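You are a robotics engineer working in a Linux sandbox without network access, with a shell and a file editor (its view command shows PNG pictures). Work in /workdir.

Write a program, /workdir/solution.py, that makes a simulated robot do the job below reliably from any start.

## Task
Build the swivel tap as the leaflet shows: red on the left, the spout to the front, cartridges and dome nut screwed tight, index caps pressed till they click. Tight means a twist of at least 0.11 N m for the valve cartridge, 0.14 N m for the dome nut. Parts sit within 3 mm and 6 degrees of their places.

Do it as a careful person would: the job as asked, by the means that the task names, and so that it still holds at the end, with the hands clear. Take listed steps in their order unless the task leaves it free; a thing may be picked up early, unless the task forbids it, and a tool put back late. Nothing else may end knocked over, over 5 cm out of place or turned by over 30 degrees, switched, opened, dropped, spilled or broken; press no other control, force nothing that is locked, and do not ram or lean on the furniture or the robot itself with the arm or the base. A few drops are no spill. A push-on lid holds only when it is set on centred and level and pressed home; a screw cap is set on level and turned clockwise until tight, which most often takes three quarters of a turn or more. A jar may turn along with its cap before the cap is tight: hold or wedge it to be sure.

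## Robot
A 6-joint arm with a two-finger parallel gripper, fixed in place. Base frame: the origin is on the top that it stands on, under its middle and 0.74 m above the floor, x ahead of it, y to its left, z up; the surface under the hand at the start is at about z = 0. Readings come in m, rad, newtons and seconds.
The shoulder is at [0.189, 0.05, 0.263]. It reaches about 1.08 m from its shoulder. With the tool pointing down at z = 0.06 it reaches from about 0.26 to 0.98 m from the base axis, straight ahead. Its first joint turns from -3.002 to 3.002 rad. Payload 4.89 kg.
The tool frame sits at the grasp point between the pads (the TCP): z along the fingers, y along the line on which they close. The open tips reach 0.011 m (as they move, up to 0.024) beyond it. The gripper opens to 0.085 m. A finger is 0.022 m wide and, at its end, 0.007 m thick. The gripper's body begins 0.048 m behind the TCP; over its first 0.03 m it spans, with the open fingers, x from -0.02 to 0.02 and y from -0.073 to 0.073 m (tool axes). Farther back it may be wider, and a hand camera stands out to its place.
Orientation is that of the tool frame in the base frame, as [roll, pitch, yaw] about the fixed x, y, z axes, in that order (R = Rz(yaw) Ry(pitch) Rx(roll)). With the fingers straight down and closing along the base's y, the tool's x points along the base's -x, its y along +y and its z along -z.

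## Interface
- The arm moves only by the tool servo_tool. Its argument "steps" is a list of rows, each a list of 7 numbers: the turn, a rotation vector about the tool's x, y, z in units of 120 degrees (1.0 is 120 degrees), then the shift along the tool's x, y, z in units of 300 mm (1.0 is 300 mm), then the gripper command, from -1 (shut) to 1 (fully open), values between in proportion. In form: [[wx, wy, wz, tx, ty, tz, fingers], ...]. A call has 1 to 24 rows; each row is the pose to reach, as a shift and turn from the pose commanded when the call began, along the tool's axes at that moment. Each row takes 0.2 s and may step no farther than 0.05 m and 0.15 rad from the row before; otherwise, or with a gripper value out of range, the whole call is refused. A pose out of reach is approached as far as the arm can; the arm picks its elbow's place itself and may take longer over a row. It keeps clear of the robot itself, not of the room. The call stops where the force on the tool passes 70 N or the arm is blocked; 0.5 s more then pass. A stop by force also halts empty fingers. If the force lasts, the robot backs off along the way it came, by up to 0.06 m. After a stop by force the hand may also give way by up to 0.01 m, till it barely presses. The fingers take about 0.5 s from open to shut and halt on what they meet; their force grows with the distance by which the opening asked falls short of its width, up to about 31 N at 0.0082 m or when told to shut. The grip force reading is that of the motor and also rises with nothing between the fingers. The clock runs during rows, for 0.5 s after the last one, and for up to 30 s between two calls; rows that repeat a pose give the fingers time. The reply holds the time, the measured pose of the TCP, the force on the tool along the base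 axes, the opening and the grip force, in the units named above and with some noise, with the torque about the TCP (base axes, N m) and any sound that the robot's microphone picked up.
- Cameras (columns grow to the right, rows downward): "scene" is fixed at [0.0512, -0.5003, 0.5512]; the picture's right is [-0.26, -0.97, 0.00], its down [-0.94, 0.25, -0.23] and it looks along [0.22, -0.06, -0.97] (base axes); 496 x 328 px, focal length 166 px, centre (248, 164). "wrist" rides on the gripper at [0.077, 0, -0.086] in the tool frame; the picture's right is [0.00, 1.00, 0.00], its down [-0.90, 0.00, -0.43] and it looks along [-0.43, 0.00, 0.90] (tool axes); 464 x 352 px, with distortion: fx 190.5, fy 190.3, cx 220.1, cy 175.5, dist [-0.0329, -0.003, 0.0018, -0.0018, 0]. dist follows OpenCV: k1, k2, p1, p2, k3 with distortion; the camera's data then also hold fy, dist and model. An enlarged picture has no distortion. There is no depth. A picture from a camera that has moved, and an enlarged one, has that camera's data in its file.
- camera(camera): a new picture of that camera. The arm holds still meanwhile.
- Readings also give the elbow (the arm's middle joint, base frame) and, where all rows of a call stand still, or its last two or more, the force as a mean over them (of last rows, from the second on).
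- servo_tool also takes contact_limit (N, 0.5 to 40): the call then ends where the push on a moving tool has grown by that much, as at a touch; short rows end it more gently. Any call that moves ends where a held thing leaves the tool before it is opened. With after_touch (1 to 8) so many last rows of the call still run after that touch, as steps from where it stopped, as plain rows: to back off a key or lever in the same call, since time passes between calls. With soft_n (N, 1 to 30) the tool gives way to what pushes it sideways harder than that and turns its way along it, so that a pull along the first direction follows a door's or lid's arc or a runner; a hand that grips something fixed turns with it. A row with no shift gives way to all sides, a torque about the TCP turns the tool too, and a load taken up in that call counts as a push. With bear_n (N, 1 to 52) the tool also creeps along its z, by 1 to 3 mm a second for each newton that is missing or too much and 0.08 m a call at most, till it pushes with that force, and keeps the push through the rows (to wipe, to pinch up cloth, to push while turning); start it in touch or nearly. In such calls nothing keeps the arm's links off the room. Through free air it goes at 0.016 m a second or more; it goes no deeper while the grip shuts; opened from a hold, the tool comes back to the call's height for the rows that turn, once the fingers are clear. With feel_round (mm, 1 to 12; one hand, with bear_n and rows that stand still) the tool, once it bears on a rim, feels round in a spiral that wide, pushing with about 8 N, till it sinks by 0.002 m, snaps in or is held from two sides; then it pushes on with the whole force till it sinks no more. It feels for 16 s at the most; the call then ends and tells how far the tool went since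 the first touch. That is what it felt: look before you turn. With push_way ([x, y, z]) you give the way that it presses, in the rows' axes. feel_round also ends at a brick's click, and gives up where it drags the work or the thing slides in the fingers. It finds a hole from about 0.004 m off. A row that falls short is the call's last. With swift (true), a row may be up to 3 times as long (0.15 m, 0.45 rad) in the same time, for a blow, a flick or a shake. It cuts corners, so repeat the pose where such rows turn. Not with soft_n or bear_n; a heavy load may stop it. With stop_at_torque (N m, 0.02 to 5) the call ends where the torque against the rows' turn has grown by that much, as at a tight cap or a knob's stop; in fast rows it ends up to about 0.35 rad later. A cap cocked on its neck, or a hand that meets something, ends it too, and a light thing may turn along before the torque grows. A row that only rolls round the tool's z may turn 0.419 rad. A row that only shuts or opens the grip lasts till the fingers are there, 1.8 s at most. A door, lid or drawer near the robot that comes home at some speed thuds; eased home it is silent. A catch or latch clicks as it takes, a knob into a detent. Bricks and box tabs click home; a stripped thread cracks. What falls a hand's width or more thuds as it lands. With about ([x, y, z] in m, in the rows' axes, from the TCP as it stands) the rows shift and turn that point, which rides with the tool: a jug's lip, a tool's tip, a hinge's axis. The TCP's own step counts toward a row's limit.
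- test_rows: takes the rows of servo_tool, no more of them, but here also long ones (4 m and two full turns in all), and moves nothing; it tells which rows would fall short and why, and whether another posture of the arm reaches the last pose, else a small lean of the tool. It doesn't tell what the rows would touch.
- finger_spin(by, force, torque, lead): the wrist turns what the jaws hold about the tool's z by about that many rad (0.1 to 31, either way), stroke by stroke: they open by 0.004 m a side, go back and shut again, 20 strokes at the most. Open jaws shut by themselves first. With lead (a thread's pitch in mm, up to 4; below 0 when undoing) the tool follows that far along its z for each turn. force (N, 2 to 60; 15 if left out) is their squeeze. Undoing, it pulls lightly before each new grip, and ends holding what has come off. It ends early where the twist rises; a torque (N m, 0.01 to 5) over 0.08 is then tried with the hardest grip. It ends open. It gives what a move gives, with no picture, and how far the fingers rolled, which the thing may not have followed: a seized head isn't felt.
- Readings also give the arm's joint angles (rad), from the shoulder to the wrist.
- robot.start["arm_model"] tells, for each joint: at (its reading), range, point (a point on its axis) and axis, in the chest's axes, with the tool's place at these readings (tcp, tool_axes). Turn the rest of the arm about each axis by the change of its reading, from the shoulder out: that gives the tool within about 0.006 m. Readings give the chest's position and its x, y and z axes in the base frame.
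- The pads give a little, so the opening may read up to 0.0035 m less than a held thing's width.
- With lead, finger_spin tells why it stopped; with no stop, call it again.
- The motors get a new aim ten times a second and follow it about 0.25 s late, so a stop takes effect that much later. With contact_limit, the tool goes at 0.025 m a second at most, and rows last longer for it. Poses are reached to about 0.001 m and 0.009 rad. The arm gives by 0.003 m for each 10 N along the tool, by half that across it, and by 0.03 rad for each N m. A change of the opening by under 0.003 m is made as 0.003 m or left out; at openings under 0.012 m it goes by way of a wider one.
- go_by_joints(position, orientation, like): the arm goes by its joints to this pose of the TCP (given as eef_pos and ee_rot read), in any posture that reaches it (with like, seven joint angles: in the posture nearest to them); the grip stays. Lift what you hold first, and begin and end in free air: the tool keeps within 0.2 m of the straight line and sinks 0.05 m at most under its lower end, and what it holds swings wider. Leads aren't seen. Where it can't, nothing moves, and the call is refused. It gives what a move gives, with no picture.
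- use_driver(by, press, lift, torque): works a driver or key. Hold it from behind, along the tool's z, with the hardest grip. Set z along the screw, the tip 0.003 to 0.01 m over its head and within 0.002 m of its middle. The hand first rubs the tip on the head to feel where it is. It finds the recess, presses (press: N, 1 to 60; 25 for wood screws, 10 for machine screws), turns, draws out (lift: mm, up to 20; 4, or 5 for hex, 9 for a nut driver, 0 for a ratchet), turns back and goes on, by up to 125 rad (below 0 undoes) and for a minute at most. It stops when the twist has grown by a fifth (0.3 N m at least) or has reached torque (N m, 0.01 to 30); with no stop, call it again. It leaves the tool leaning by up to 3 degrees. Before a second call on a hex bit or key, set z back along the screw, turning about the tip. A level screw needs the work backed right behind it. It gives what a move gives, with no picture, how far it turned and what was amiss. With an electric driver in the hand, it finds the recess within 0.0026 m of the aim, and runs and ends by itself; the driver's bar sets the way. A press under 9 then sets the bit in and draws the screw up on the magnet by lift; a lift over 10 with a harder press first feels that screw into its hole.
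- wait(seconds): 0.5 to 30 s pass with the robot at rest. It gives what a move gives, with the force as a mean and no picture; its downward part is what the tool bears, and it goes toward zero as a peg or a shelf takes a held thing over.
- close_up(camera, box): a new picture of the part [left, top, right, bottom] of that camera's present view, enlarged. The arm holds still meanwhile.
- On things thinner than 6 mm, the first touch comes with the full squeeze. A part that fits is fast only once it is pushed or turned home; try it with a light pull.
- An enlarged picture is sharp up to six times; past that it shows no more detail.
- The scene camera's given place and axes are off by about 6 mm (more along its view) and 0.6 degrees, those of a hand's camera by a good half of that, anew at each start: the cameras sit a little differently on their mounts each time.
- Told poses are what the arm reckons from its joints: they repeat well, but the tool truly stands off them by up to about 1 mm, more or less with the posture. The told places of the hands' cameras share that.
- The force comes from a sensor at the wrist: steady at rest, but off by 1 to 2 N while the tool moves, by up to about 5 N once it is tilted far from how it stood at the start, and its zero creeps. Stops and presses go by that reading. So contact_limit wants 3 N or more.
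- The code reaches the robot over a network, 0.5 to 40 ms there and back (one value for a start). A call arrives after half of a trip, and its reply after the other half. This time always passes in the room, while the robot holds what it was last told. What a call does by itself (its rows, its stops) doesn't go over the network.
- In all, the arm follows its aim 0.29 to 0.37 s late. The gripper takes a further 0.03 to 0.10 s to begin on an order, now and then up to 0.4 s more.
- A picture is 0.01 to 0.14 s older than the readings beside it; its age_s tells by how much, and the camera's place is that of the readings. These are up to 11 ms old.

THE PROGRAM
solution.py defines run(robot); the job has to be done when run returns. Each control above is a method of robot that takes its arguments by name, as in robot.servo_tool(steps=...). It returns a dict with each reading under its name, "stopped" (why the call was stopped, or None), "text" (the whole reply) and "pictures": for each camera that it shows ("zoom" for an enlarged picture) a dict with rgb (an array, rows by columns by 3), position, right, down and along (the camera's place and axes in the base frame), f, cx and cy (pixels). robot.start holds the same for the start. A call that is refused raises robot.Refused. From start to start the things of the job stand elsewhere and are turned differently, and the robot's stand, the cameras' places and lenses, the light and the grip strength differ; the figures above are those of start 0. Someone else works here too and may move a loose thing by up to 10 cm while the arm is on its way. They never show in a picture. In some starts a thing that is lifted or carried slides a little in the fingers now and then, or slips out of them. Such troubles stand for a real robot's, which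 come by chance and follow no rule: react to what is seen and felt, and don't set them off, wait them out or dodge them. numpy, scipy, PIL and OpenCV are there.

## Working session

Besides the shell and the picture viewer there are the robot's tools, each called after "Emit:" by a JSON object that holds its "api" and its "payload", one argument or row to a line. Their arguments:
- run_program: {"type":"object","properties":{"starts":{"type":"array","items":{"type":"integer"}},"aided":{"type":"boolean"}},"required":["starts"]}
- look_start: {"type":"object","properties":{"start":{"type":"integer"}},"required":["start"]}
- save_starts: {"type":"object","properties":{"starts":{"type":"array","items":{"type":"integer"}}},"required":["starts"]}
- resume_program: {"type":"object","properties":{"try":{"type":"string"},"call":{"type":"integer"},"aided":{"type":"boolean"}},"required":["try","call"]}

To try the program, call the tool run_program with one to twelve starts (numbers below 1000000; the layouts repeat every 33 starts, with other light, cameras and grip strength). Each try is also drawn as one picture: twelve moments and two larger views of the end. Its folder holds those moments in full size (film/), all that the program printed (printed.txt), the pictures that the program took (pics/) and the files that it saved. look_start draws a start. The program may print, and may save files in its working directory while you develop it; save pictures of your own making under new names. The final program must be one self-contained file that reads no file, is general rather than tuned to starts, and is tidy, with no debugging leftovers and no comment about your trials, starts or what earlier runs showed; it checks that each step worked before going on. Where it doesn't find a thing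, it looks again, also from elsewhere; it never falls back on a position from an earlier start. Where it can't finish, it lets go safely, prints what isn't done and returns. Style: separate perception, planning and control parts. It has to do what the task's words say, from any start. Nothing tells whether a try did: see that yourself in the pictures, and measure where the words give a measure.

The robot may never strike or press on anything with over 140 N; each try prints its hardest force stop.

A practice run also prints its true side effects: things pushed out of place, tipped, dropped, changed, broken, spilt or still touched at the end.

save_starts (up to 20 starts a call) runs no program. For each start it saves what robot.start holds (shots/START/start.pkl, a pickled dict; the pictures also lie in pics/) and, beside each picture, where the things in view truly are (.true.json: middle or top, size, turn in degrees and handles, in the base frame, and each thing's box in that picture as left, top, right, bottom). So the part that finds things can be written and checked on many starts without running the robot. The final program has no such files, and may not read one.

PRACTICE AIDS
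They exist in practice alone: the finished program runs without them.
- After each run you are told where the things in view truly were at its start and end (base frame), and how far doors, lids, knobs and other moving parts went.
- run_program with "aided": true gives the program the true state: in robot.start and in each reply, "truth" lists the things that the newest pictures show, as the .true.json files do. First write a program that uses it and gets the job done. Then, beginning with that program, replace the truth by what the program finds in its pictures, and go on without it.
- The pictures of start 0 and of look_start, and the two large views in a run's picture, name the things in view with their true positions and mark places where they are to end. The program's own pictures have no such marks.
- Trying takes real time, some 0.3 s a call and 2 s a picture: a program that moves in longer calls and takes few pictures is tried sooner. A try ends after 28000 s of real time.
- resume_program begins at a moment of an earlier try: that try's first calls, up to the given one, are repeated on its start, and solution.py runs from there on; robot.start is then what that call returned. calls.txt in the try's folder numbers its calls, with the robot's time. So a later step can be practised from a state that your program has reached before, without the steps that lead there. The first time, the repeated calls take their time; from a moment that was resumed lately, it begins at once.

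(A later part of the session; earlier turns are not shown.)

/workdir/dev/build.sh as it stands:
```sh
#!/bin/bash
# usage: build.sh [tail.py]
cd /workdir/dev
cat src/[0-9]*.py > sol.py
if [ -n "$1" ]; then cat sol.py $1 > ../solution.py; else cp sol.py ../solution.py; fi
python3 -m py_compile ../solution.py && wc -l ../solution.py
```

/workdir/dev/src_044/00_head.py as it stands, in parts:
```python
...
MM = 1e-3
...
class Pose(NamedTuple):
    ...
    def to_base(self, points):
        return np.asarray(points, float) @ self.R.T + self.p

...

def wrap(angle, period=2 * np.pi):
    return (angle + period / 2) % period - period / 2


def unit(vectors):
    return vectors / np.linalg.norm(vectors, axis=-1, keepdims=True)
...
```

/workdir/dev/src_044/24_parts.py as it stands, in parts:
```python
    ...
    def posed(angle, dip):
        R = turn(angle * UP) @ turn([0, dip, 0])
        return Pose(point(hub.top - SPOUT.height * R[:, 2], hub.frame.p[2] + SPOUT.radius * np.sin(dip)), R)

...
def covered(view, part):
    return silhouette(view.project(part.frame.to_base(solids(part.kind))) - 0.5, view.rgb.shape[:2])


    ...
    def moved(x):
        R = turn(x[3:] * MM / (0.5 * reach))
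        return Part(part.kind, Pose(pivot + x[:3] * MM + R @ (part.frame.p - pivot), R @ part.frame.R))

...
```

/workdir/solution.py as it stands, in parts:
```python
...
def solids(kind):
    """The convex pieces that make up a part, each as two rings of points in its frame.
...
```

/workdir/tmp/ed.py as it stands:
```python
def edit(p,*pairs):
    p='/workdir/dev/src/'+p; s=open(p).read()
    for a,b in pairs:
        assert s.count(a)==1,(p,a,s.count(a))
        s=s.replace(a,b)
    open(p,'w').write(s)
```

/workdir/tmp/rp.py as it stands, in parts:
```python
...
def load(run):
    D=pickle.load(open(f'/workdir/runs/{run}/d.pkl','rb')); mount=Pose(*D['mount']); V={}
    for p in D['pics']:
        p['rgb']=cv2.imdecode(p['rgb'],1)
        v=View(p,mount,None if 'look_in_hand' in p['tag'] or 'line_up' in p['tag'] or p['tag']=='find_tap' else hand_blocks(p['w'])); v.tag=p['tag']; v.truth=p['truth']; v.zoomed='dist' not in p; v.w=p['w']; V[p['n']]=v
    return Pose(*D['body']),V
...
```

```bash
cd /workdir; dev/build.sh; awk 'length>120{print FILENAME": "FNR": "length}' solution.py; grep -n ' $' solution.py | head; python3 - <<'EOF'
import ast,re,collections
s=open('/workdir/solution.py').read(); t=ast.parse(s)
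words=collections.Counter(re.findall(r'[A-Za-z_][A-Za-z_0-9]*',s))
defs=set()
for n in ast.walk(t):
    if isinstance(n,(ast.FunctionDef,ast.ClassDef)): defs.add(n.name)
    elif isinstance(n,ast.Name) and isinstance(n.ctx,ast.Store): defs.add(n.id)
    elif isinstance(n,ast.Attribute) and isinstance(n.ctx,ast.Store): defs.add(n.attr)
    elif isinstance(n,(ast.Import,ast.ImportFrom)): defs|={a.asname or a.name for a in n.names}
print('once:',sorted(d for d in defs if words[d]<2))
# unused args / locals per function
for f in ast.walk(t):
    if isinstance(f,ast.FunctionDef):
        loads={n.id for n in ast.walk(f) if isinstance(n,ast.Name) and isinstance(n.ctx,ast.Load)}
        stores={n.id for n in ast.walk(f) if isinstance(n,ast.Name) and isinstance(n.ctx,ast.Store)}|{a.arg for a in f.args.args}
        u=stores-loads-{'_','self'}
        if u: print(f.name,u)
loads={n.attr for n in ast.walk(t) if isinstance(n,ast.Attribute) and isinstance(n.ctx,ast.Load)}
print('attrs never read',{n.attr for n in ast.walk(t) if isinstance(n,ast.Attribute) and isinstance(n.ctx,ast.Store)}-loads)
EOF
grep -n -i 'start [0-9]\|trial\|truth\|debug\|open(' solution.py; grep -n -B3 -A2 '^class Grip' solution.py; python3 - <<'EOF'
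import re
s=open('/workdir/solution.py').read()
print([s[:m.start()].count('\n') for m in re.finditer(r'\n\n\n\n',s)])
print([s[:m.start()].count('\n') for m in re.finditer(r'[^\n]\n\n?(def|class|@) ',s)])
EOF
```

```text
2254 ../solution.py
once: ['wrap']
attrs never read set()
957:        trial = moved(x)
958:        sunk = max(0.0, -trial.frame.to_base(solids(part.kind))[..., 2].min() - 0.5 * MM)
959:        return -sum(np.vdot(covered(view, trial), gain) for view, gain in zip(views, gains)) * (1 - sunk / 0.05)
1266-        return Obstacles(posts, blocks, self.ground)
1267-
1268-
1269:class Grip(NamedTuple):
1270-    """A way to hold a part."""
1271-    hold: Pose               # the tool's pose in the part's frame
[]
[104, 220, 244, 313, 415, 471, 720, 881, 1014, 1069, 1188, 1583, 1762]
```

```bash
cd /workdir/tmp; cat > e1.py <<'EOF'
from ed import edit
edit('00_head.py', ("""def wrap(angle, period=2 * np.pi):
    return (angle + period / 2) % period - period / 2


""", ""))
edit('24_parts.py', ("""        trial = moved(x)
        sunk = max(0.0, -trial.frame.to_base(solids(part.kind))[..., 2].min() - 0.5 * MM)
        return -sum(np.vdot(covered(view, trial), gain) for view, gain in zip(views, gains)) * (1 - sunk / 0.05)
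""", """        posed = moved(x)
        sunk = max(0.0, -posed.frame.to_base(solids(part.kind))[..., 2].min() - 0.5 * MM)
        return -sum(np.vdot(covered(view, posed), gain) for view, gain in zip(views, gains)) * (1 - sunk / 0.05)
"""))
EOF
python3 e1.py; cd ..; dev/build.sh; grep -c '\bwrap(' solution.py; rm -rf dev/src_046; cp -r dev/src dev/src_046; md5sum solution.py; tail -5 solution.py
```

```text
2250 ../solution.py
0
5b976c55652086405cc6e32807b1f17e  solution.py
        self.rise(option.above.p[2])


def run(robot):
    Job(robot).run()
```

Emit:
{"api": "run_program", "payload": {
  "starts": [20,21,22,23,24]
}}

```text
start 20: the program ran to its end; ended at 996 s after 477 calls; force stops 0; side effects: none; picture: runs/047_start20/film.png
truly, at the start (base frame, m): base ring middle [0.497, -0.022, 0.005], turned -66.0 degrees; valve shroud middle [0.875, -0.06, 0.015], turned -137.0 degrees; fluted handle middle [0.663, -0.351, 0.012], turned -20.0 degrees; base ring middle [1.016, -0.223, 0.005], turned -10.0 degrees; valve shroud middle [0.67, -0.268, 0.015], turned 121.0 degrees; fluted handle middle [0.78, -0.263, 0.012], turned -60.0 degrees; bearing ring middle [0.658, -0.045, 0.005], turned 73.0 degrees; swivel spout middle [0.224, -0.267, 0.048], turned -153.0 degrees; valve cartridge middle [0.332, -0.313, 0.041], turned -174.0 degrees; index cap middle [0.567, -0.315, 0.006], turned -156.0 degrees; valve cartridge middle [0.386, -0.307, 0.041], turned -174.0 degrees; index cap middle [0.503, -0.277, 0.006], turned -179.0 degrees; dome nut middle [0.329, -0.174, 0.01], turned -31.0 degrees
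truly, at the end (base frame, m): base ring middle [0.677, -0.168, 0.063], turned -126.0 degrees; valve shroud middle [0.677, -0.168, 0.083], turned -135.0 degrees; fluted handle middle [0.676, -0.168, 0.111], turned 115.0 degrees; base ring middle [0.524, -0.169, 0.063], turned -24.0 degrees; valve shroud middle [0.524, -0.168, 0.083], turned 16.0 degrees; fluted handle middle [0.524, -0.168, 0.111], turned -59.0 degrees; bearing ring middle [0.6, -0.168, 0.063], turned 58.0 degrees; swivel spout middle [0.6, -0.106, 0.096], turned -180.0 degrees; index cap middle [0.676, -0.168, 0.13], turned -144.0 degrees; index cap middle [0.524, -0.168, 0.13], turned -164.0 degrees; dome nut middle [0.6, -0.168, 0.115], turned -8.0 degrees; leaflet middle [0.594, -0.534, 0.133], turned -180.0 degrees; peg stand middle [0.312, -0.315, 0.027], turned -174.0 degrees
shroud: the fingers did not close on the shroud as they should.

start 21: the program ran to its end; ended at 932 s after 429 calls; force stops 0; side effects: none; picture: runs/047_start21/film.png
truly, at the start (base frame, m): base ring middle [0.95, -0.125, 0.005], turned 170.0 degrees; valve shroud middle [0.708, 0.04, 0.015], turned -138.0 degrees; fluted handle middle [0.394, 0.024, 0.012], turned 85.0 degrees; base ring middle [0.408, -0.095, 0.005], turned 74.0 degrees; valve shroud middle [0.855, -0.31, 0.015], turned -42.0 degrees; fluted handle middle [0.48, 0.055, 0.012], turned -43.0 degrees; bearing ring middle [0.683, -0.219, 0.005], turned -39.0 degrees; swivel spout middle [0.982, 0.024, 0.048], turned 27.0 degrees; valve cartridge middle [0.874, 0.07, 0.041], turned 7.0 degrees; index cap middle [0.553, -0.021, 0.007], turned -105.0 degrees; valve cartridge middle [0.82, 0.064, 0.041], turned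 7.0 degrees; index cap middle [0.629, -0.007, 0.007], turned -23.0 degrees; dome nut middle [0.786, -0.202, 0.01], turned 56.0 degrees; leaflet middle [0.578, 0.285, 0.133], turned 0.0 degrees; peg stand middle [0.894, 0.073, 0.027], turned 7.0 degrees
truly, at the end (base frame, m): base ring middle [0.673, -0.131, 0.063], turned 156.0 degrees; valve shroud middle [0.674, -0.131, 0.083], turned -167.0 degrees; fluted handle middle [0.674, -0.13, 0.111], turned 71.0 degrees; base ring middle [0.522, -0.131, 0.063], turned 45.0 degrees; valve shroud middle [0.522, -0.13, 0.083], turned -43.0 degrees; fluted handle middle [0.522, -0.131, 0.111], turned -88.0 degrees; bearing ring middle [0.598, -0.13, 0.063], turned -159.0 degrees; swivel spout middle [0.598, -0.192, 0.096], turned 0.0 degrees; index cap middle [0.522, -0.131, 0.13], turned -135.0 degrees; index cap middle [0.674, -0.13, 0.13], turned -38.0 degrees; dome nut middle [0.598, -0.13, 0.115], turned 89.0 degrees

start 22: the program ran to its end; ended at 1130 s after 516 calls; force stops 0; side effects: none; picture: runs/047_start22/film.png
truly, at the start (base frame, m): base ring middle [0.366, -0.08, 0.005], turned 164.0 degrees; valve shroud middle [0.678, -0.357, 0.015], turned 100.0 degrees; fluted handle middle [0.746, -0.28, 0.012], turned -122.0 degrees; base ring middle [0.76, -0.105, 0.005], turned 127.0 degrees; valve shroud middle [0.216, -0.199, 0.015], turned -88.0 degrees; fluted handle middle [0.654, -0.124, 0.012], turned -53.0 degrees; bearing ring middle [0.9, -0.294, 0.005], turned 16.0 degrees; swivel spout middle [0.15, -0.348, 0.048], turned -156.0 degrees; valve cartridge middle [0.255, -0.399, 0.041], turned -176.0 degrees; index cap middle [0.482, -0.371, 0.006], turned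 -172.0 degrees; valve cartridge middle [0.31, -0.396, 0.041], turned -176.0 degrees; dome nut middle [0.332, -0.288, 0.01], turned 148.0 degrees
truly, at the end (base frame, m): base ring middle [0.626, -0.218, 0.063], turned 178.0 degrees; valve shroud middle [0.626, -0.218, 0.083], turned 115.0 degrees; fluted handle middle [0.626, -0.218, 0.111], turned -3.0 degrees; base ring middle [0.474, -0.217, 0.063], turned 96.0 degrees; valve shroud middle [0.474, -0.218, 0.083], turned -73.0 degrees; fluted handle middle [0.474, -0.217, 0.111], turned -8.0 degrees; bearing ring middle [0.55, -0.218, 0.063], turned 1.0 degrees; swivel spout middle [0.55, -0.156, 0.096], turned -180.0 degrees; index cap middle [0.626, -0.218, 0.13], turned -127.0 degrees; index cap middle [0.474, -0.218, 0.13], turned 44.0 degrees; dome nut middle [0.55, -0.218, 0.115], turned 171.0 degrees; leaflet middle [0.566, -0.593, 0.133], turned 179.0 degrees
base ring: the hand met something beside the base ring.

start 23: the program ran to its end; ended at 1113 s after 549 calls; force stops 0; side effects: none; picture: runs/047_start23/film.png
truly, at the start (base frame, m): base ring middle [0.326, -0.207, 0.005], turned -49.0 degrees; valve shroud middle [0.678, -0.231, 0.015], turned 2.0 degrees; fluted handle middle [0.61, -0.329, 0.012], turned -166.0 degrees; base ring middle [0.625, -0.064, 0.005], turned -124.0 degrees; valve shroud middle [0.21, -0.195, 0.015], turned -122.0 degrees; fluted handle middle [0.691, -0.346, 0.012], turned 145.0 degrees; bearing ring middle [0.779, -0.2, 0.005], turned -57.0 degrees; swivel spout middle [0.127, -0.312, 0.048], turned -178.0 degrees; valve cartridge middle [0.205, -0.399, 0.041], turned 162.0 degrees; index cap middle [0.445, -0.358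, 0.006], turned -172.0 degrees; valve cartridge middle [0.258, -0.416, 0.041], turned 162.0 degrees; index cap middle [0.377, -0.345, 0.006], turned 37.0 degrees; dome nut middle [0.349, -0.398, 0.01], turned 37.0 degrees; leaflet middle [0.483, -0.6, 0.133], turned -179.0 degrees; peg stand middle [0.186, -0.393, 0.027], turned 162.0 degrees; masking tape roll middle [-0.02, -0.608, 0.012], turned -180.0 degrees
truly, at the end (base frame, m): base ring middle [0.424, -0.217, 0.063], turned -92.0 degrees; valve shroud middle [0.577, -0.218, 0.083], turned 31.0 degrees; fluted handle middle [0.424, -0.218, 0.111], turned -106.0 degrees; base ring middle [0.576, -0.218, 0.063], turned -126.0 degrees; valve shroud middle [0.424, -0.218, 0.083], turned -107.0 degrees; fluted handle middle [0.576, -0.218, 0.111], turned -90.0 degrees; bearing ring middle [0.5, -0.219, 0.063], turned -88.0 degrees; swivel spout middle [0.5, -0.156, 0.096], turned -180.0 degrees; index cap middle [0.576, -0.218, 0.131], turned -142.0 degrees; index cap middle [0.424, -0.218, 0.13], turned 52.0 degrees; dome nut middle [0.5, -0.218, 0.114], turned 55.0 degrees; leaflet middle [0.483, -0.6, 0.133], turned -179.0 degrees
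base ring: a free move ended early: stopped in row 6: the held thing left the tool; the commanded pose is now the measured one.
shroud: the fingers did not close on the shroud as they should.

start 24: the program ran to its end; ended at 1251 s after 895 calls; force stops 0; side effects: none; picture: runs/047_start24/film.png
truly, at the start (base frame, m): base ring middle [0.135, -0.323, 0.005], turned 43.0 degrees; valve shroud middle [0.36, -0.674, 0.015], turned -37.0 degrees; fluted handle middle [0.39, -0.433, 0.012], turned 123.0 degrees; base ring middle [0.645, -0.539, 0.005], turned 129.0 degrees; valve shroud middle [0.313, -0.33, 0.015], turned 28.0 degrees; fluted handle middle [0.532, -0.575, 0.012], turned 152.0 degrees; bearing ring middle [0.302, -0.717, 0.005], turned -113.0 degrees; swivel spout middle [-0.025, -0.319, 0.048], turned 147.0 degrees; valve cartridge middle [-0.011, -0.435, 0.041], turned 127.0 degrees; index cap middle [0.284, -0.614, 0.006], turned 154.0 degrees; valve cartridge middle [0.022, -0.479, 0.041], turned 127.0 degrees; index cap middle [0.2, -0.532, 0.006], turned 102.0 degrees; dome nut middle [0.175, -0.253, 0.01], turned 104.0 degrees
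truly, at the end (base frame, m): base ring middle [0.287, -0.455, 0.063], turned 70.0 degrees; valve shroud middle [0.287, -0.454, 0.083], turned 23.0 degrees; fluted handle middle [0.394, -0.561, 0.111], turned 93.0 degrees; base ring middle [0.394, -0.562, 0.063], turned 115.0 degrees; valve shroud middle [0.394, -0.562, 0.083], turned 39.0 degrees; fluted handle middle [0.287, -0.454, 0.111], turned 137.0 degrees; bearing ring middle [0.341, -0.508, 0.063], turned -93.0 degrees; swivel spout middle [0.385, -0.464, 0.096], turned 135.0 degrees; index cap middle [0.394, -0.562, 0.131], turned 169.0 degrees; index cap middle [0.287, -0.454, 0.13], turned 120.0 degrees; dome nut middle [0.341, -0.508, 0.115], turned 122.0 degrees; leaflet middle [0.08, -0.788, 0.133], turned 135.0 degrees
blue cartridge: a guarded move ended early: stopped in row 1: the held thing left the tool; the commanded pose is now the measured one.
```

```bash
cd /workdir/runs; ls 047_start20 047_start20/film | head -40; head -5 047_start20/calls.txt | cut -c1-250; grep -i 'finger_spin' 047_start20/calls.txt | cut -c1-300
```

```text
047_start20:
calls.txt
film
film.png
pics
printed.txt
solution.py

047_start20/film:
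00_0s.png
01_21s.png
02_46s.png
03_77s.png
04_175s.png
05_219s.png
06_338s.png
07_422s.png
08_522s.png
09_618s.png
10_795s.png
11_996s.png
1 0.0 s camera
2 0.0 s camera
3 0.2 s test_rows
4 2.5 s servo_tool
5 2.5 s test_rows
69 142.5 s finger_spin
70 174.8 s finger_spin
103 268.6 s finger_spin
104 302.3 s finger_spin
402 794.6 s finger_spin
403 854.0 s finger_spin
404 904.2 s finger_spin
```

View /workdir/runs/047_start24/film.png

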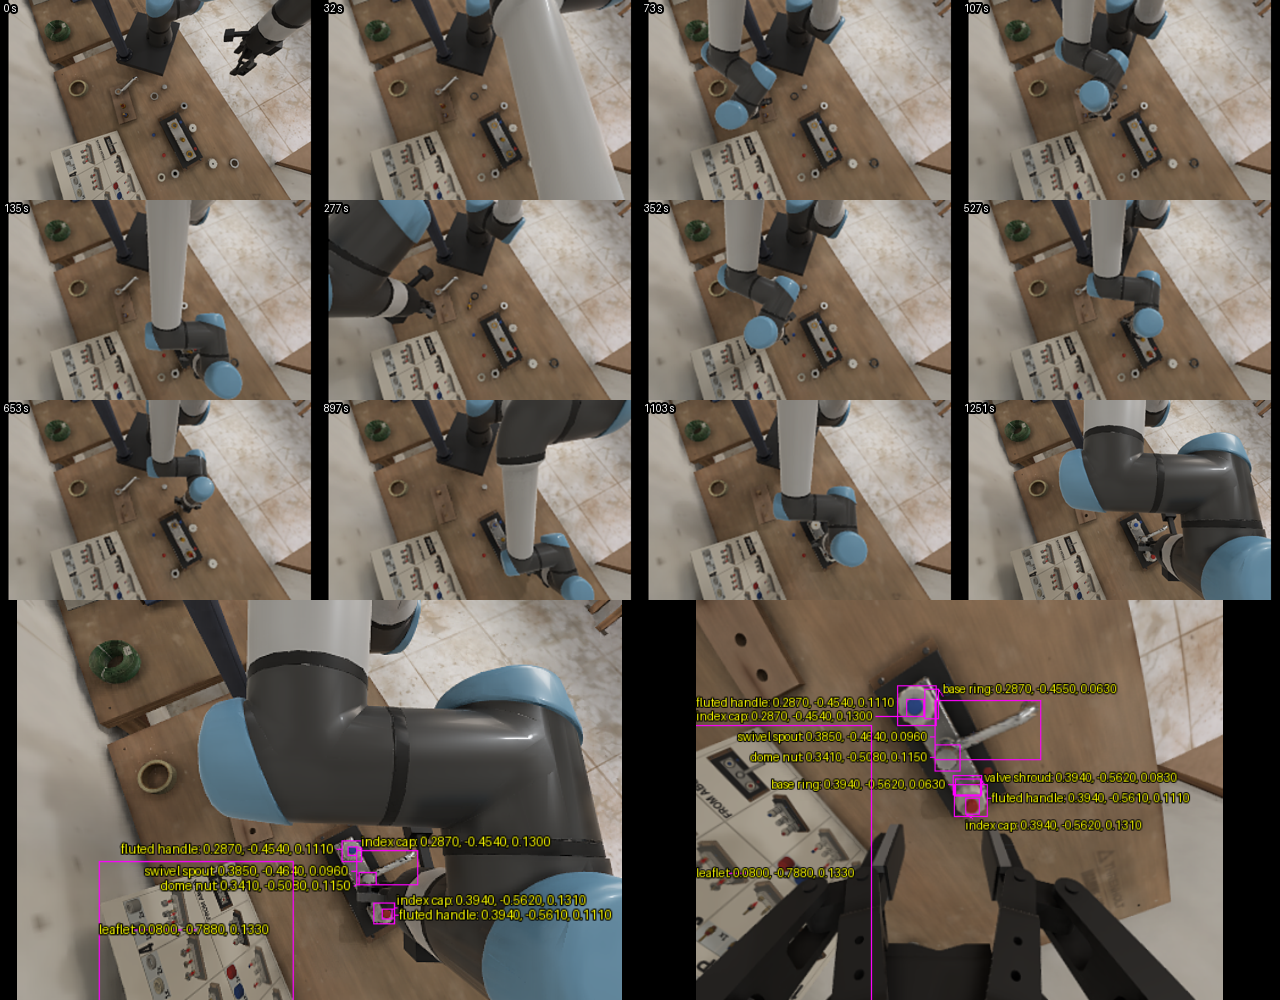

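```bash
cd /workdir/tmp; cat > ends.py <<'EOF'
import sys,glob
from PIL import Image,ImageDraw
ds=[d for a in sys.argv[1:] for d in sorted(glob.glob(f'/workdir/runs/{a}*'))]
W,H=530,400; n=len(ds); cols=min(n,3) if n!=4 else 2
im=Image.new('RGB',(W*cols,H*((n+cols-1)//cols)))
for k,d in enumerate(ds):
    t=Image.open(d+'/film.png').convert('RGB').crop((695,600,1225,1000)); ImageDraw.Draw(t).text((5,5),d.split('/')[-1],fill='white'); im.paste(t,(W*(k%cols),H*(k//cols)))
im.save('a.png')
EOF
python3 ends.py 047_start20 047_start21 047_start22 047_start23
```

```text
(no output)
```

View /workdir/tmp/a.png

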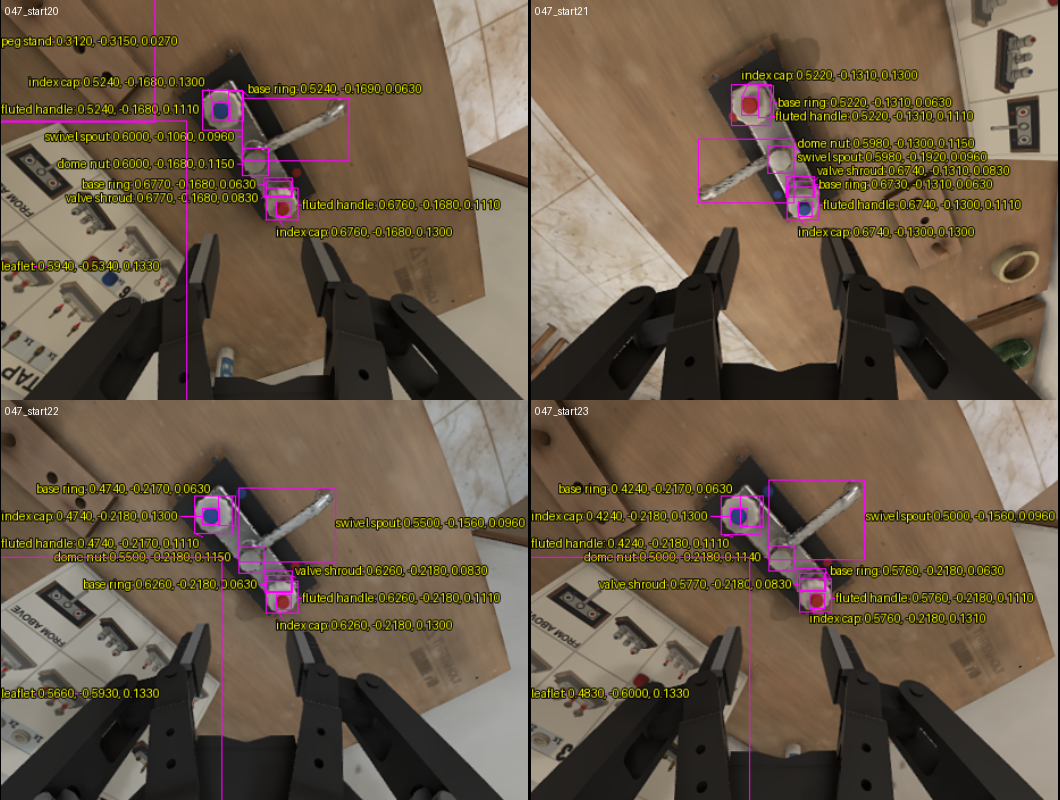

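Emit:
{"api": "run_program", "payload": {
  "starts": [25,26,27,28,29,30,31,32]
}}

```text
start 25: the program ran to its end; ended at 1226 s after 574 calls; force stops 0; side effects: none; picture: runs/048_start25/film.png
truly, at the start (base frame, m): base ring middle [0.904, -0.177, 0.005], turned 47.0 degrees; valve shroud middle [0.481, 0.013, 0.015], turned 59.0 degrees; fluted handle middle [0.311, -0.026, 0.012], turned -16.0 degrees; base ring middle [0.373, -0.327, 0.005], turned 77.0 degrees; valve shroud middle [0.601, -0.033, 0.015], turned 106.0 degrees; fluted handle middle [0.825, -0.074, 0.012], turned -2.0 degrees; bearing ring middle [0.364, -0.099, 0.004], turned -158.0 degrees; swivel spout middle [0.953, -0.028, 0.047], turned 4.0 degrees; valve cartridge middle [0.872, 0.056, 0.041], turned -17.0 degrees; valve cartridge middle [0.82, 0.072, 0.041], turned -17.0 degrees; index cap middle [0.693, 0.015, 0.006], turned -7.0 degrees; dome nut middle [0.78, -0.204, 0.01], turned 19.0 degrees
truly, at the end (base frame, m): base ring middle [0.523, -0.131, 0.063], turned 32.0 degrees; valve shroud middle [0.523, -0.132, 0.083], turned 45.0 degrees; fluted handle middle [0.675, -0.131, 0.111], turned -31.0 degrees; base ring middle [0.675, -0.131, 0.063], turned 105.0 degrees; valve shroud middle [0.675, -0.131, 0.083], turned 151.0 degrees; fluted handle middle [0.523, -0.131, 0.111], turned -47.0 degrees; bearing ring middle [0.599, -0.131, 0.062], turned -143.0 degrees; swivel spout middle [0.598, -0.193, 0.096], turned -1.0 degrees; index cap middle [0.523, -0.131, 0.13], turned 174.0 degrees; index cap middle [0.675, -0.131, 0.13], turned -22.0 degrees; dome nut middle [0.599, -0.131, 0.114], turned 53.0 degrees; leaflet middle [0.524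, 0.243, 0.133], turned -11.0 degrees
spout: a free move ended early: stopped in row 3: the held thing left the tool; the commanded pose is now the measured one.
dome nut: a free move ended early: stopped in row 5: the held thing left the tool; the commanded pose is now the measured one.

start 26: the program ran to its end; ended at 1020 s after 463 calls; force stops 0; side effects: none; picture: runs/048_start26/film.png
truly, at the start (base frame, m): base ring middle [0.483, -0.415, 0.005], turned -91.0 degrees; valve shroud middle [0.78, -0.233, 0.015], turned -116.0 degrees; fluted handle middle [0.688, -0.315, 0.012], turned -140.0 degrees; base ring middle [0.87, -0.335, 0.005], turned -93.0 degrees; valve shroud middle [0.668, -0.07, 0.015], turned -138.0 degrees; fluted handle middle [0.795, -0.316, 0.012], turned 116.0 degrees; bearing ring middle [0.827, -0.113, 0.005], turned -117.0 degrees; swivel spout middle [0.222, -0.283, 0.048], turned -151.0 degrees; valve cartridge middle [0.331, -0.325, 0.041], turned -171.0 degrees; index cap middle [0.542, -0.307, 0.006], turned 78.0 degrees; valve cartridge middle [0.385, -0.316, 0.041], turned -171.0 degrees; index cap middle [0.562, -0.386, 0.006], turned -175.0 degrees; dome nut middle [0.375, -0.223, 0.01], turned 77.0 degrees; masking tape roll middle [0.08, -0.608, 0.012], turned -180.0 degrees; peg stand middle [0.311, -0.328, 0.027], turned -171.0 degrees
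truly, at the end (base frame, m): base ring middle [0.675, -0.217, 0.063], turned -61.0 degrees; valve shroud middle [0.525, -0.218, 0.083], turned -179.0 degrees; fluted handle middle [0.524, -0.218, 0.111], turned 86.0 degrees; base ring middle [0.525, -0.218, 0.063], turned -150.0 degrees; valve shroud middle [0.676, -0.218, 0.083], turned -153.0 degrees; fluted handle middle [0.676, -0.218, 0.111], turned -108.0 degrees; bearing ring middle [0.6, -0.218, 0.063], turned -116.0 degrees; swivel spout middle [0.601, -0.156, 0.096], turned 180.0 degrees; index cap middle [0.676, -0.218, 0.13], turned -27.0 degrees; index cap middle [0.524, -0.218, 0.13], turned -175.0 degrees; dome nut middle [0.6, -0.218, 0.114], turned 109.0 degrees; leaflet middle [0.611, -0.561, 0.133], turned 180.0 degrees; peg stand middle [0.311, -0.327, 0.027], turned -171.0 degrees
base ring: the fingers did not close on the base ring as they should.

start 27: the program ran to its end; ended at 991 s after 458 calls; force stops 0; side effects: none; picture: runs/048_start27/film.png
truly, at the start (base frame, m): base ring middle [0.5, -0.102, 0.005], turned -51.0 degrees; valve shroud middle [0.651, -0.384, 0.015], turned 89.0 degrees; fluted handle middle [0.749, -0.341, 0.012], turned 24.0 degrees; base ring middle [0.438, -0.415, 0.005], turned 36.0 degrees; valve shroud middle [0.241, -0.064, 0.015], turned 57.0 degrees; fluted handle middle [0.638, -0.31, 0.012], turned -21.0 degrees; bearing ring middle [0.787, -0.208, 0.005], turned -57.0 degrees; swivel spout middle [0.142, -0.314, 0.048], turned -156.0 degrees; valve cartridge middle [0.246, -0.366, 0.041], turned -177.0 degrees; index cap middle [0.56, -0.372, 0.006], turned 21.0 degrees; valve cartridge middle [0.301, -0.363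, 0.041], turned -177.0 degrees; index cap middle [0.428, -0.344, 0.006], turned -157.0 degrees; dome nut middle [0.322, -0.209, 0.01], turned -153.0 degrees; peg stand middle [0.226, -0.367, 0.027], turned -177.0 degrees; masking tape roll middle [-0.02, -0.608, 0.012], turned -180.0 degrees
truly, at the end (base frame, m): base ring middle [0.424, -0.218, 0.063], turned -52.0 degrees; valve shroud middle [0.576, -0.219, 0.083], turned 105.0 degrees; fluted handle middle [0.576, -0.218, 0.111], turned 129.0 degrees; base ring middle [0.576, -0.219, 0.063], turned 49.0 degrees; valve shroud middle [0.424, -0.218, 0.083], turned 28.0 degrees; fluted handle middle [0.424, -0.218, 0.111], turned 24.0 degrees; bearing ring middle [0.5, -0.219, 0.063], turned -88.0 degrees; swivel spout middle [0.499, -0.156, 0.096], turned -179.0 degrees; index cap middle [0.576, -0.218, 0.13], turned 36.0 degrees; index cap middle [0.424, -0.218, 0.13], turned -142.0 degrees; dome nut middle [0.5, -0.218, 0.114], turned 178.0 degrees; peg stand middle [0.226, -0.367, 0.027], turned -177.0 degrees
base ring: the hand met something beside the base ring.

start 28: the program ran to its end; ended at 925 s after 432 calls; force stops 0; side effects: none; picture: runs/048_start28/film.png
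truly, at the start (base frame, m): base ring middle [0.6, -0.286, 0.005], turned -167.0 degrees; valve shroud middle [0.488, -0.023, 0.015], turned 92.0 degrees; fluted handle middle [0.236, -0.234, 0.012], turned 19.0 degrees; base ring middle [0.398, -0.14, 0.005], turned -124.0 degrees; valve shroud middle [0.809, -0.203, 0.015], turned -127.0 degrees; fluted handle middle [0.575, 0.033, 0.012], turned 171.0 degrees; bearing ring middle [0.418, -0.048, 0.005], turned -170.0 degrees; swivel spout middle [0.978, -0.036, 0.048], turned 40.0 degrees; valve cartridge middle [0.863, -0.016, 0.041], turned 20.0 degrees; valve cartridge middle [0.811, -0.035, 0.041], turned 20.0 degrees; dome nut middle [0.868, -0.137, 0.01], turned -4.0 degrees
truly, at the end (base frame, m): base ring middle [0.676, -0.133, 0.063], turned -153.0 degrees; valve shroud middle [0.677, -0.132, 0.083], turned 122.0 degrees; fluted handle middle [0.676, -0.133, 0.111], turned 63.0 degrees; base ring middle [0.524, -0.132, 0.063], turned -125.0 degrees; valve shroud middle [0.525, -0.132, 0.083], turned -127.0 degrees; fluted handle middle [0.524, -0.133, 0.111], turned 126.0 degrees; bearing ring middle [0.6, -0.133, 0.063], turned -169.0 degrees; swivel spout middle [0.6, -0.194, 0.096], turned 0.0 degrees; index cap middle [0.524, -0.132, 0.13], turned 79.0 degrees; index cap middle [0.676, -0.132, 0.13], turned 65.0 degrees; dome nut middle [0.6, -0.132, 0.115], turned 4.0 degrees; peg stand middle [0.882, -0.009, 0.027], turned 20.0 degrees

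start 29: the program ran to its end; ended at 1066 s after 490 calls; force stops 0; side effects: none; picture: runs/048_start29/film.png
truly, at the start (base frame, m): base ring middle [0.38, 0.409, 0.005], turned -87.0 degrees; valve shroud middle [0.832, 0.378, 0.015], turned -45.0 degrees; fluted handle middle [0.752, 0.239, 0.012], turned 177.0 degrees; base ring middle [0.539, 0.429, 0.005], turned -69.0 degrees; valve shroud middle [0.665, 0.137, 0.015], turned -16.0 degrees; fluted handle middle [0.605, 0.223, 0.012], turned -50.0 degrees; bearing ring middle [0.722, 0.449, 0.005], turned -73.0 degrees; swivel spout middle [0.335, 0.03, 0.048], turned -137.0 degrees; valve cartridge middle [0.451, 0.015, 0.041], turned -158.0 degrees; valve cartridge middle [0.502, 0.035, 0.041], turned -158.0 degrees; index cap middle [0.603, 0.111, 0.006], turned -152.0 degrees; dome nut middle [0.329, 0.171, 0.01], turned -147.0 degrees
truly, at the end (base frame, m): base ring middle [0.597, 0.36, 0.063], turned -105.0 degrees; valve shroud middle [0.597, 0.359, 0.083], turned -45.0 degrees; fluted handle middle [0.597, 0.359, 0.111], turned 177.0 degrees; base ring middle [0.49, 0.252, 0.063], turned -9.0 degrees; valve shroud middle [0.49, 0.252, 0.083], turned 16.0 degrees; fluted handle middle [0.49, 0.252, 0.111], turned 176.0 degrees; bearing ring middle [0.544, 0.306, 0.063], turned -88.0 degrees; swivel spout middle [0.5, 0.35, 0.096], turned -136.0 degrees; index cap middle [0.597, 0.359, 0.13], turned -161.0 degrees; index cap middle [0.489, 0.252, 0.13], turned -138.0 degrees; dome nut middle [0.543, 0.305, 0.115], turned -142.0 degrees; leaflet middle [0.85, 0.09, 0.133], turned -136.0 degrees; peg stand middle [0.433, 0.007, 0.027], turned -158.0 degrees
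base ring: a free move ended early: stopped in row 5: the held thing left the tool; the commanded pose is now the measured one.
shroud: a guarded move ended early: stopped in row 5: the held thing left the tool; the commanded pose is now the measured one.

start 30: the program ran to its end; ended at 991 s after 436 calls; force stops 0; side effects: none; picture: runs/048_start30/film.png
truly, at the start (base frame, m): base ring middle [0.583, -0.333, 0.005], turned 16.0 degrees; valve shroud middle [0.722, -0.205, 0.015], turned 64.0 degrees; fluted handle middle [0.73, -0.275, 0.012], turned -99.0 degrees; base ring middle [0.649, -0.412, 0.005], turned 141.0 degrees; valve shroud middle [0.235, -0.131, 0.015], turned -74.0 degrees; fluted handle middle [0.402, -0.097, 0.012], turned 96.0 degrees; bearing ring middle [0.563, -0.113, 0.005], turned 136.0 degrees; swivel spout middle [0.176, -0.349, 0.048], turned -138.0 degrees; valve cartridge middle [0.292, -0.365, 0.041], turned -158.0 degrees; index cap middle [0.491, -0.334, 0.006], turned 83.0 degrees; valve cartridge middle [0.343, -0.345, 0.041], turned -158.0 degrees; index cap middle [0.539, -0.394, 0.006], turned 147.0 degrees; dome nut middle [0.31, -0.217, 0.01], turned -165.0 degrees; peg stand middle [0.273, -0.373, 0.027], turned -158.0 degrees; leaflet middle [0.522, -0.594, 0.133], turned -179.0 degrees; masking tape roll middle [0.03, -0.608, 0.012], turned -180.0 degrees
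truly, at the end (base frame, m): base ring middle [0.626, -0.218, 0.063], turned 31.0 degrees; valve shroud middle [0.627, -0.218, 0.083], turned 48.0 degrees; fluted handle middle [0.474, -0.218, 0.111], turned -145.0 degrees; base ring middle [0.475, -0.218, 0.063], turned 142.0 degrees; valve shroud middle [0.474, -0.217, 0.083], turned -58.0 degrees; fluted handle middle [0.626, -0.218, 0.111], turned -129.0 degrees; bearing ring middle [0.55, -0.218, 0.063], turned 150.0 degrees; swivel spout middle [0.549, -0.156, 0.096], turned -179.0 degrees; index cap middle [0.626, -0.218, 0.13], turned 98.0 degrees; index cap middle [0.474, -0.218, 0.13], turned 147.0 degrees; dome nut middle [0.55, -0.218, 0.115], turned -142.0 degrees; leaflet middle [0.522, -0.594, 0.133], turned -179.0 degrees; peg stand middle [0.273, -0.372, 0.027], turned -158.0 degrees

start 31: the program ran to its end; ended at 986 s after 427 calls; force stops 0; side effects: none; picture: runs/048_start31/film.png
truly, at the start (base frame, m): base ring middle [0.585, -0.435, 0.005], turned -145.0 degrees; valve shroud middle [0.962, -0.39, 0.015], turned 89.0 degrees; fluted handle middle [0.747, -0.393, 0.012], turned -18.0 degrees; base ring middle [0.757, -0.129, 0.005], turned -154.0 degrees; valve shroud middle [0.348, -0.078, 0.015], turned 54.0 degrees; fluted handle middle [0.82, -0.355, 0.012], turned -12.0 degrees; bearing ring middle [0.935, -0.202, 0.005], turned -163.0 degrees; swivel spout middle [0.254, -0.343, 0.048], turned -170.0 degrees; valve cartridge middle [0.344, -0.417, 0.041], turned 170.0 degrees; index cap middle [0.562, -0.298, 0.006], turned 159.0 degrees; valve cartridge middle [0.398, -0.427, 0.041], turned 170.0 degrees; index cap middle [0.503, -0.357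, 0.006], turned 165.0 degrees; dome nut middle [0.398, -0.278, 0.01], turned -177.0 degrees; leaflet middle [0.578, -0.602, 0.133], turned 179.0 degrees; peg stand middle [0.324, -0.414, 0.027], turned 170.0 degrees
truly, at the end (base frame, m): base ring middle [0.676, -0.218, 0.063], turned -132.0 degrees; valve shroud middle [0.524, -0.218, 0.083], turned 74.0 degrees; fluted handle middle [0.676, -0.218, 0.111], turned 117.0 degrees; base ring middle [0.525, -0.218, 0.063], turned 130.0 degrees; valve shroud middle [0.676, -0.217, 0.083], turned 53.0 degrees; fluted handle middle [0.524, -0.218, 0.111], turned -28.0 degrees; bearing ring middle [0.601, -0.218, 0.063], turned -163.0 degrees; swivel spout middle [0.601, -0.156, 0.096], turned 179.0 degrees; index cap middle [0.676, -0.218, 0.13], turned 39.0 degrees; index cap middle [0.524, -0.218, 0.13], turned 162.0 degrees; dome nut middle [0.6, -0.218, 0.114], turned -146.0 degrees; leaflet middle [0.578, -0.602, 0.133], turned 179.0 degrees

start 32: the program ran to its end; ended at 953 s after 438 calls; force stops 0; side effects: none; picture: runs/048_start32/film.png
truly, at the start (base frame, m): base ring middle [0.684, -0.084, 0.005], turned -22.0 degrees; valve shroud middle [0.863, -0.3, 0.015], turned -27.0 degrees; fluted handle middle [0.756, -0.331, 0.012], turned 175.0 degrees; base ring middle [0.825, -0.096, 0.005], turned -134.0 degrees; valve shroud middle [0.611, -0.409, 0.015], turned -67.0 degrees; fluted handle middle [0.754, -0.422, 0.012], turned -25.0 degrees; bearing ring middle [1.0, -0.224, 0.005], turned -8.0 degrees; swivel spout middle [0.258, -0.309, 0.048], turned -176.0 degrees; valve cartridge middle [0.339, -0.393, 0.041], turned 164.0 degrees; index cap middle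 [0.661, -0.311, 0.006], turned 158.0 degrees; valve cartridge middle [0.392, -0.408, 0.041], turned 164.0 degrees; index cap middle [0.552, -0.397, 0.006], turned -162.0 degrees; dome nut middle [0.393, -0.225, 0.01], turned 127.0 degrees; peg stand middle [0.32, -0.387, 0.027], turned 164.0 degrees
truly, at the end (base frame, m): base ring middle [0.524, -0.218, 0.063], turned -52.0 degrees; valve shroud middle [0.525, -0.218, 0.083], turned -41.0 degrees; fluted handle middle [0.524, -0.218, 0.111], turned 160.0 degrees; base ring middle [0.676, -0.217, 0.063], turned -118.0 degrees; valve shroud middle [0.676, -0.217, 0.083], turned -51.0 degrees; fluted handle middle [0.677, -0.218, 0.111], turned -40.0 degrees; bearing ring middle [0.6, -0.218, 0.063], turned -22.0 degrees; swivel spout middle [0.601, -0.156, 0.096], turned 179.0 degrees; index cap middle [0.676, -0.218, 0.13], turned 53.0 degrees; index cap middle [0.524, -0.218, 0.13], turned -162.0 degrees; dome nut middle [0.6, -0.218, 0.114], turned 159.0 degrees; leaflet middle [0.636, -0.594, 0.133], turned 179.0 degrees
```

```bash
cd /workdir/tmp; python3 ends.py 048_start; for d in ../runs/047_* ../runs/048_*; do echo $(basename $d) spins $(grep -c finger_spin $d/calls.txt) "not done:" $(grep -c -i 'not done\|stopped:\|withdraw' $d/printed.txt); done
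```

```text
047_start20 spins 7 not done: 0
047_start21 spins 7 not done: 0
047_start22 spins 7 not done: 0
047_start23 spins 7 not done: 0
047_start24 spins 7 not done: 0
048_start25 spins 7 not done: 0
048_start26 spins 7 not done: 0
048_start27 spins 7 not done: 0
048_start28 spins 7 not done: 0
048_start29 spins 7 not done: 0
048_start30 spins 7 not done: 0
048_start31 spins 7 not done: 0
048_start32 spins 7 not done: 0
```

View /workdir/tmp/a.png

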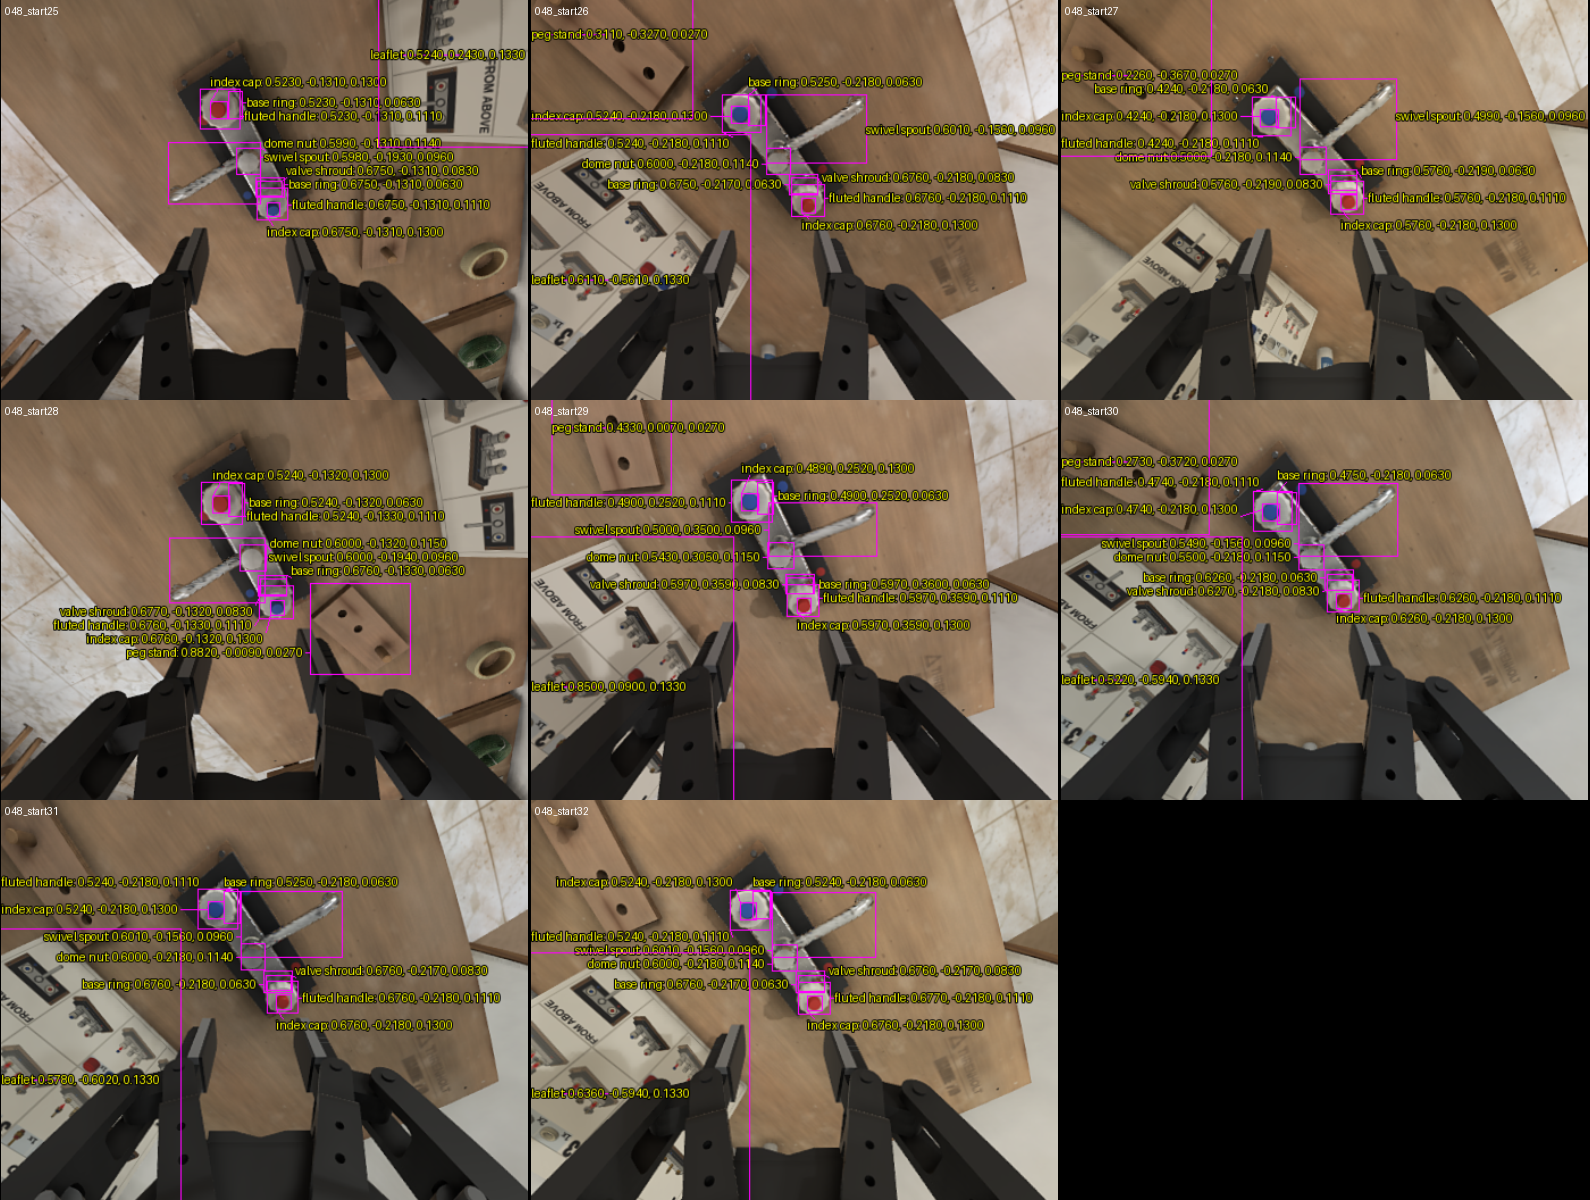

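```bash
cd /workdir/runs; ls 048_start27/pics | grep png | tr '\n' ' '; echo; sed -n 100,150p 048_start27/calls.txt | awk '{printf "%s:%s ",$1,substr($4,1,5)}'; echo; ls 047_start22/pics | grep png | tr '\n' ' '; echo;  sed -n 100,175p 047_start22/calls.txt | awk '{printf "%s:%s ",$1,substr($4,1,5)}'
```

```text
000_scene.png 000_wrist.png 001_scene.png 002_wrist.png 008_zoom.png 011_zoom.png 014_zoom.png 018_zoom.png 021_zoom.png 025_zoom.png 028_zoom.png 032_zoom.png 033_wrist.png 037_zoom.png 038_wrist.png 041_zoom.png 042_wrist.png 046_zoom.png 047_wrist.png 050_zoom.png 051_wrist.png 055_zoom.png 056_wrist.png 061_zoom.png 078_zoom.png 091_zoom.png 096_zoom.png 110_zoom.png 123_zoom.png 127_zoom.png 141_zoom.png 144_zoom.png 147_zoom.png 151_zoom.png 154_zoom.png 157_zoom.png 162_zoom.png 180_zoom.png 191_zoom.png 195_zoom.png 209_zoom.png 219_zoom.png 224_zoom.png 237_zoom.png 245_zoom.png 249_zoom.png 253_zoom.png 264_zoom.png 273_zoom.png 278_zoom.png 295_zoom.png 308_zoom.png 318_zoom.png 323_zoom.png 341_zoom.png 348_zoom.png 351_zoom.png 355_zoom.png 365_zoom.png 374_zoom.png 378_zoom.png 392_zoom.png 397_zoom.png 401_zoom.png 419_zoom.png 432_zoom.png 436_zoom.png 450_zoom.png 464_zoom.png 469_zoom.png 478_zoom.png 492_zoom.png 495_zoom.png 
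100:finge 101:servo 102:servo 103:close 104:test_ 105:servo 106:servo 107:close 108:servo 109:servo 110:servo 111:servo 112:servo 113:servo 114:servo 115:servo 116:servo 117:servo 118:test_ 119:servo 120:close 121:test_ 122:servo 123:close 124:test_ 125:servo 126:close 127:test_ 128:servo 129:close 130:test_ 131:servo 132:close 133:test_ 134:servo 135:close 136:test_ 137:servo 138:servo 139:close 140:servo 141:servo 142:servo 143:servo 144:servo 145:servo 146:servo 147:servo 148:servo 149:servo 150:servo 
000_scene.png 000_wrist.png 001_scene.png 002_wrist.png 008_zoom.png 013_zoom.png 016_zoom.png 020_zoom.png 023_zoom.png 027_zoom.png 030_zoom.png 034_zoom.png 035_wrist.png 039_zoom.png 040_wrist.png 043_zoom.png 044_wrist.png 048_zoom.png 049_wrist.png 052_zoom.png 053_wrist.png 057_zoom.png 058_wrist.png 063_zoom.png 079_zoom.png 085_zoom.png 094_zoom.png 104_zoom.png 109_zoom.png 123_zoom.png 139_zoom.png 143_zoom.png 157_zoom.png 160_zoom.png 163_zoom.png 167_zoom.png 170_zoom.png 173_zoom.png 178_zoom.png 195_zoom.png 205_zoom.png 210_zoom.png 224_zoom.png 234_zoom.png 239_zoom.png 249_zoom.png 259_zoom.png 263_zoom.png 281_zoom.png 290_zoom.png 295_zoom.png 312_zoom.png 326_zoom.png 336_zoom.png 341_zoom.png 358_zoom.png 365_zoom.png 368_zoom.png 372_zoom.png 383_zoom.png 392_zoom.png 397_zoom.png 411_zoom.png 420_zoom.png 425_zoom.png 434_zoom.png 439_zoom.png 456_zoom.png 460_zoom.png 470_zoom.png 481_zoom.png 487_zoom.png 503_zoom.png 521_zoom.png 526_zoom.png 533_zoom.png 542_zoom.png 545_zoom.png 556_zoom.png 
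100:servo 101:servo 102:test_ 103:servo 104:close 105:servo 106:servo 107:servo 108:servo 109:servo 110:servo 111:servo 112:servo 113:finge 114:finge 115:servo 116:servo 117:close 118:test_ 119:servo 120:servo 121:close 122:servo 123:servo 124:servo 125:servo 126:servo 127:servo 128:servo 129:servo 130:servo 131:servo 132:test_ 133:servo 134:close 135:test_ 136:servo 137:close 138:test_ 139:servo 140:close 141:test_ 142:servo 143:close 144:test_ 145:servo 146:close 147:test_ 148:servo 149:close 150:test_ 151:servo 152:servo 153:close 154:servo 155:servo 156:servo 157:servo 158:servo 159:servo 160:servo 161:servo 162:servo 163:servo 164:servo 165:servo 166:servo 167:test_ 168:servo 169:close 170:servo 171:servo 172:servo 173:servo 174:servo 175:servo 
```

```bash
cd /workdir/runs; python3 - <<'EOF'
from PIL import Image,ImageDraw
import json
fs=['048_start27/pics/127','048_start27/pics/141','048_start27/pics/162','047_start22/pics/143','047_start22/pics/157','047_start22/pics/178']
im=Image.new('RGB',(400*3,303*2))
for k,f in enumerate(fs):
    t=Image.open(f+'_zoom.png').convert('RGB').resize((400,303)); ImageDraw.Draw(t).text((4,4),f,fill='yellow'); im.paste(t,(400*(k%3),303*(k//3)))
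    j=json.load(open(f+'_zoom.json')); import numpy as np
    p,a=np.array(j['position']),np.array(j['along']); w,h=Image.open(f+'_zoom.png').size
    r=a+np.array(j['right'])*(w/2-j['cx'])/j['f']+np.array(j['down'])*(h/2-j['cy'])/j['f']
    print(f,np.round(p+r*(0.01-p[2])/r[2],3))
im.save('../tmp/a.png')
EOF
```

```text
048_start27/pics/127 [ 0.44  -0.414  0.01 ]
048_start27/pics/141 [ 0.526 -0.127  0.01 ]
048_start27/pics/162 [ 0.493 -0.398  0.01 ]
047_start22/pics/143 [ 0.363 -0.081  0.01 ]
047_start22/pics/157 [ 0.573 -0.13   0.01 ]
047_start22/pics/178 [ 0.406 -0.054  0.01 ]
```

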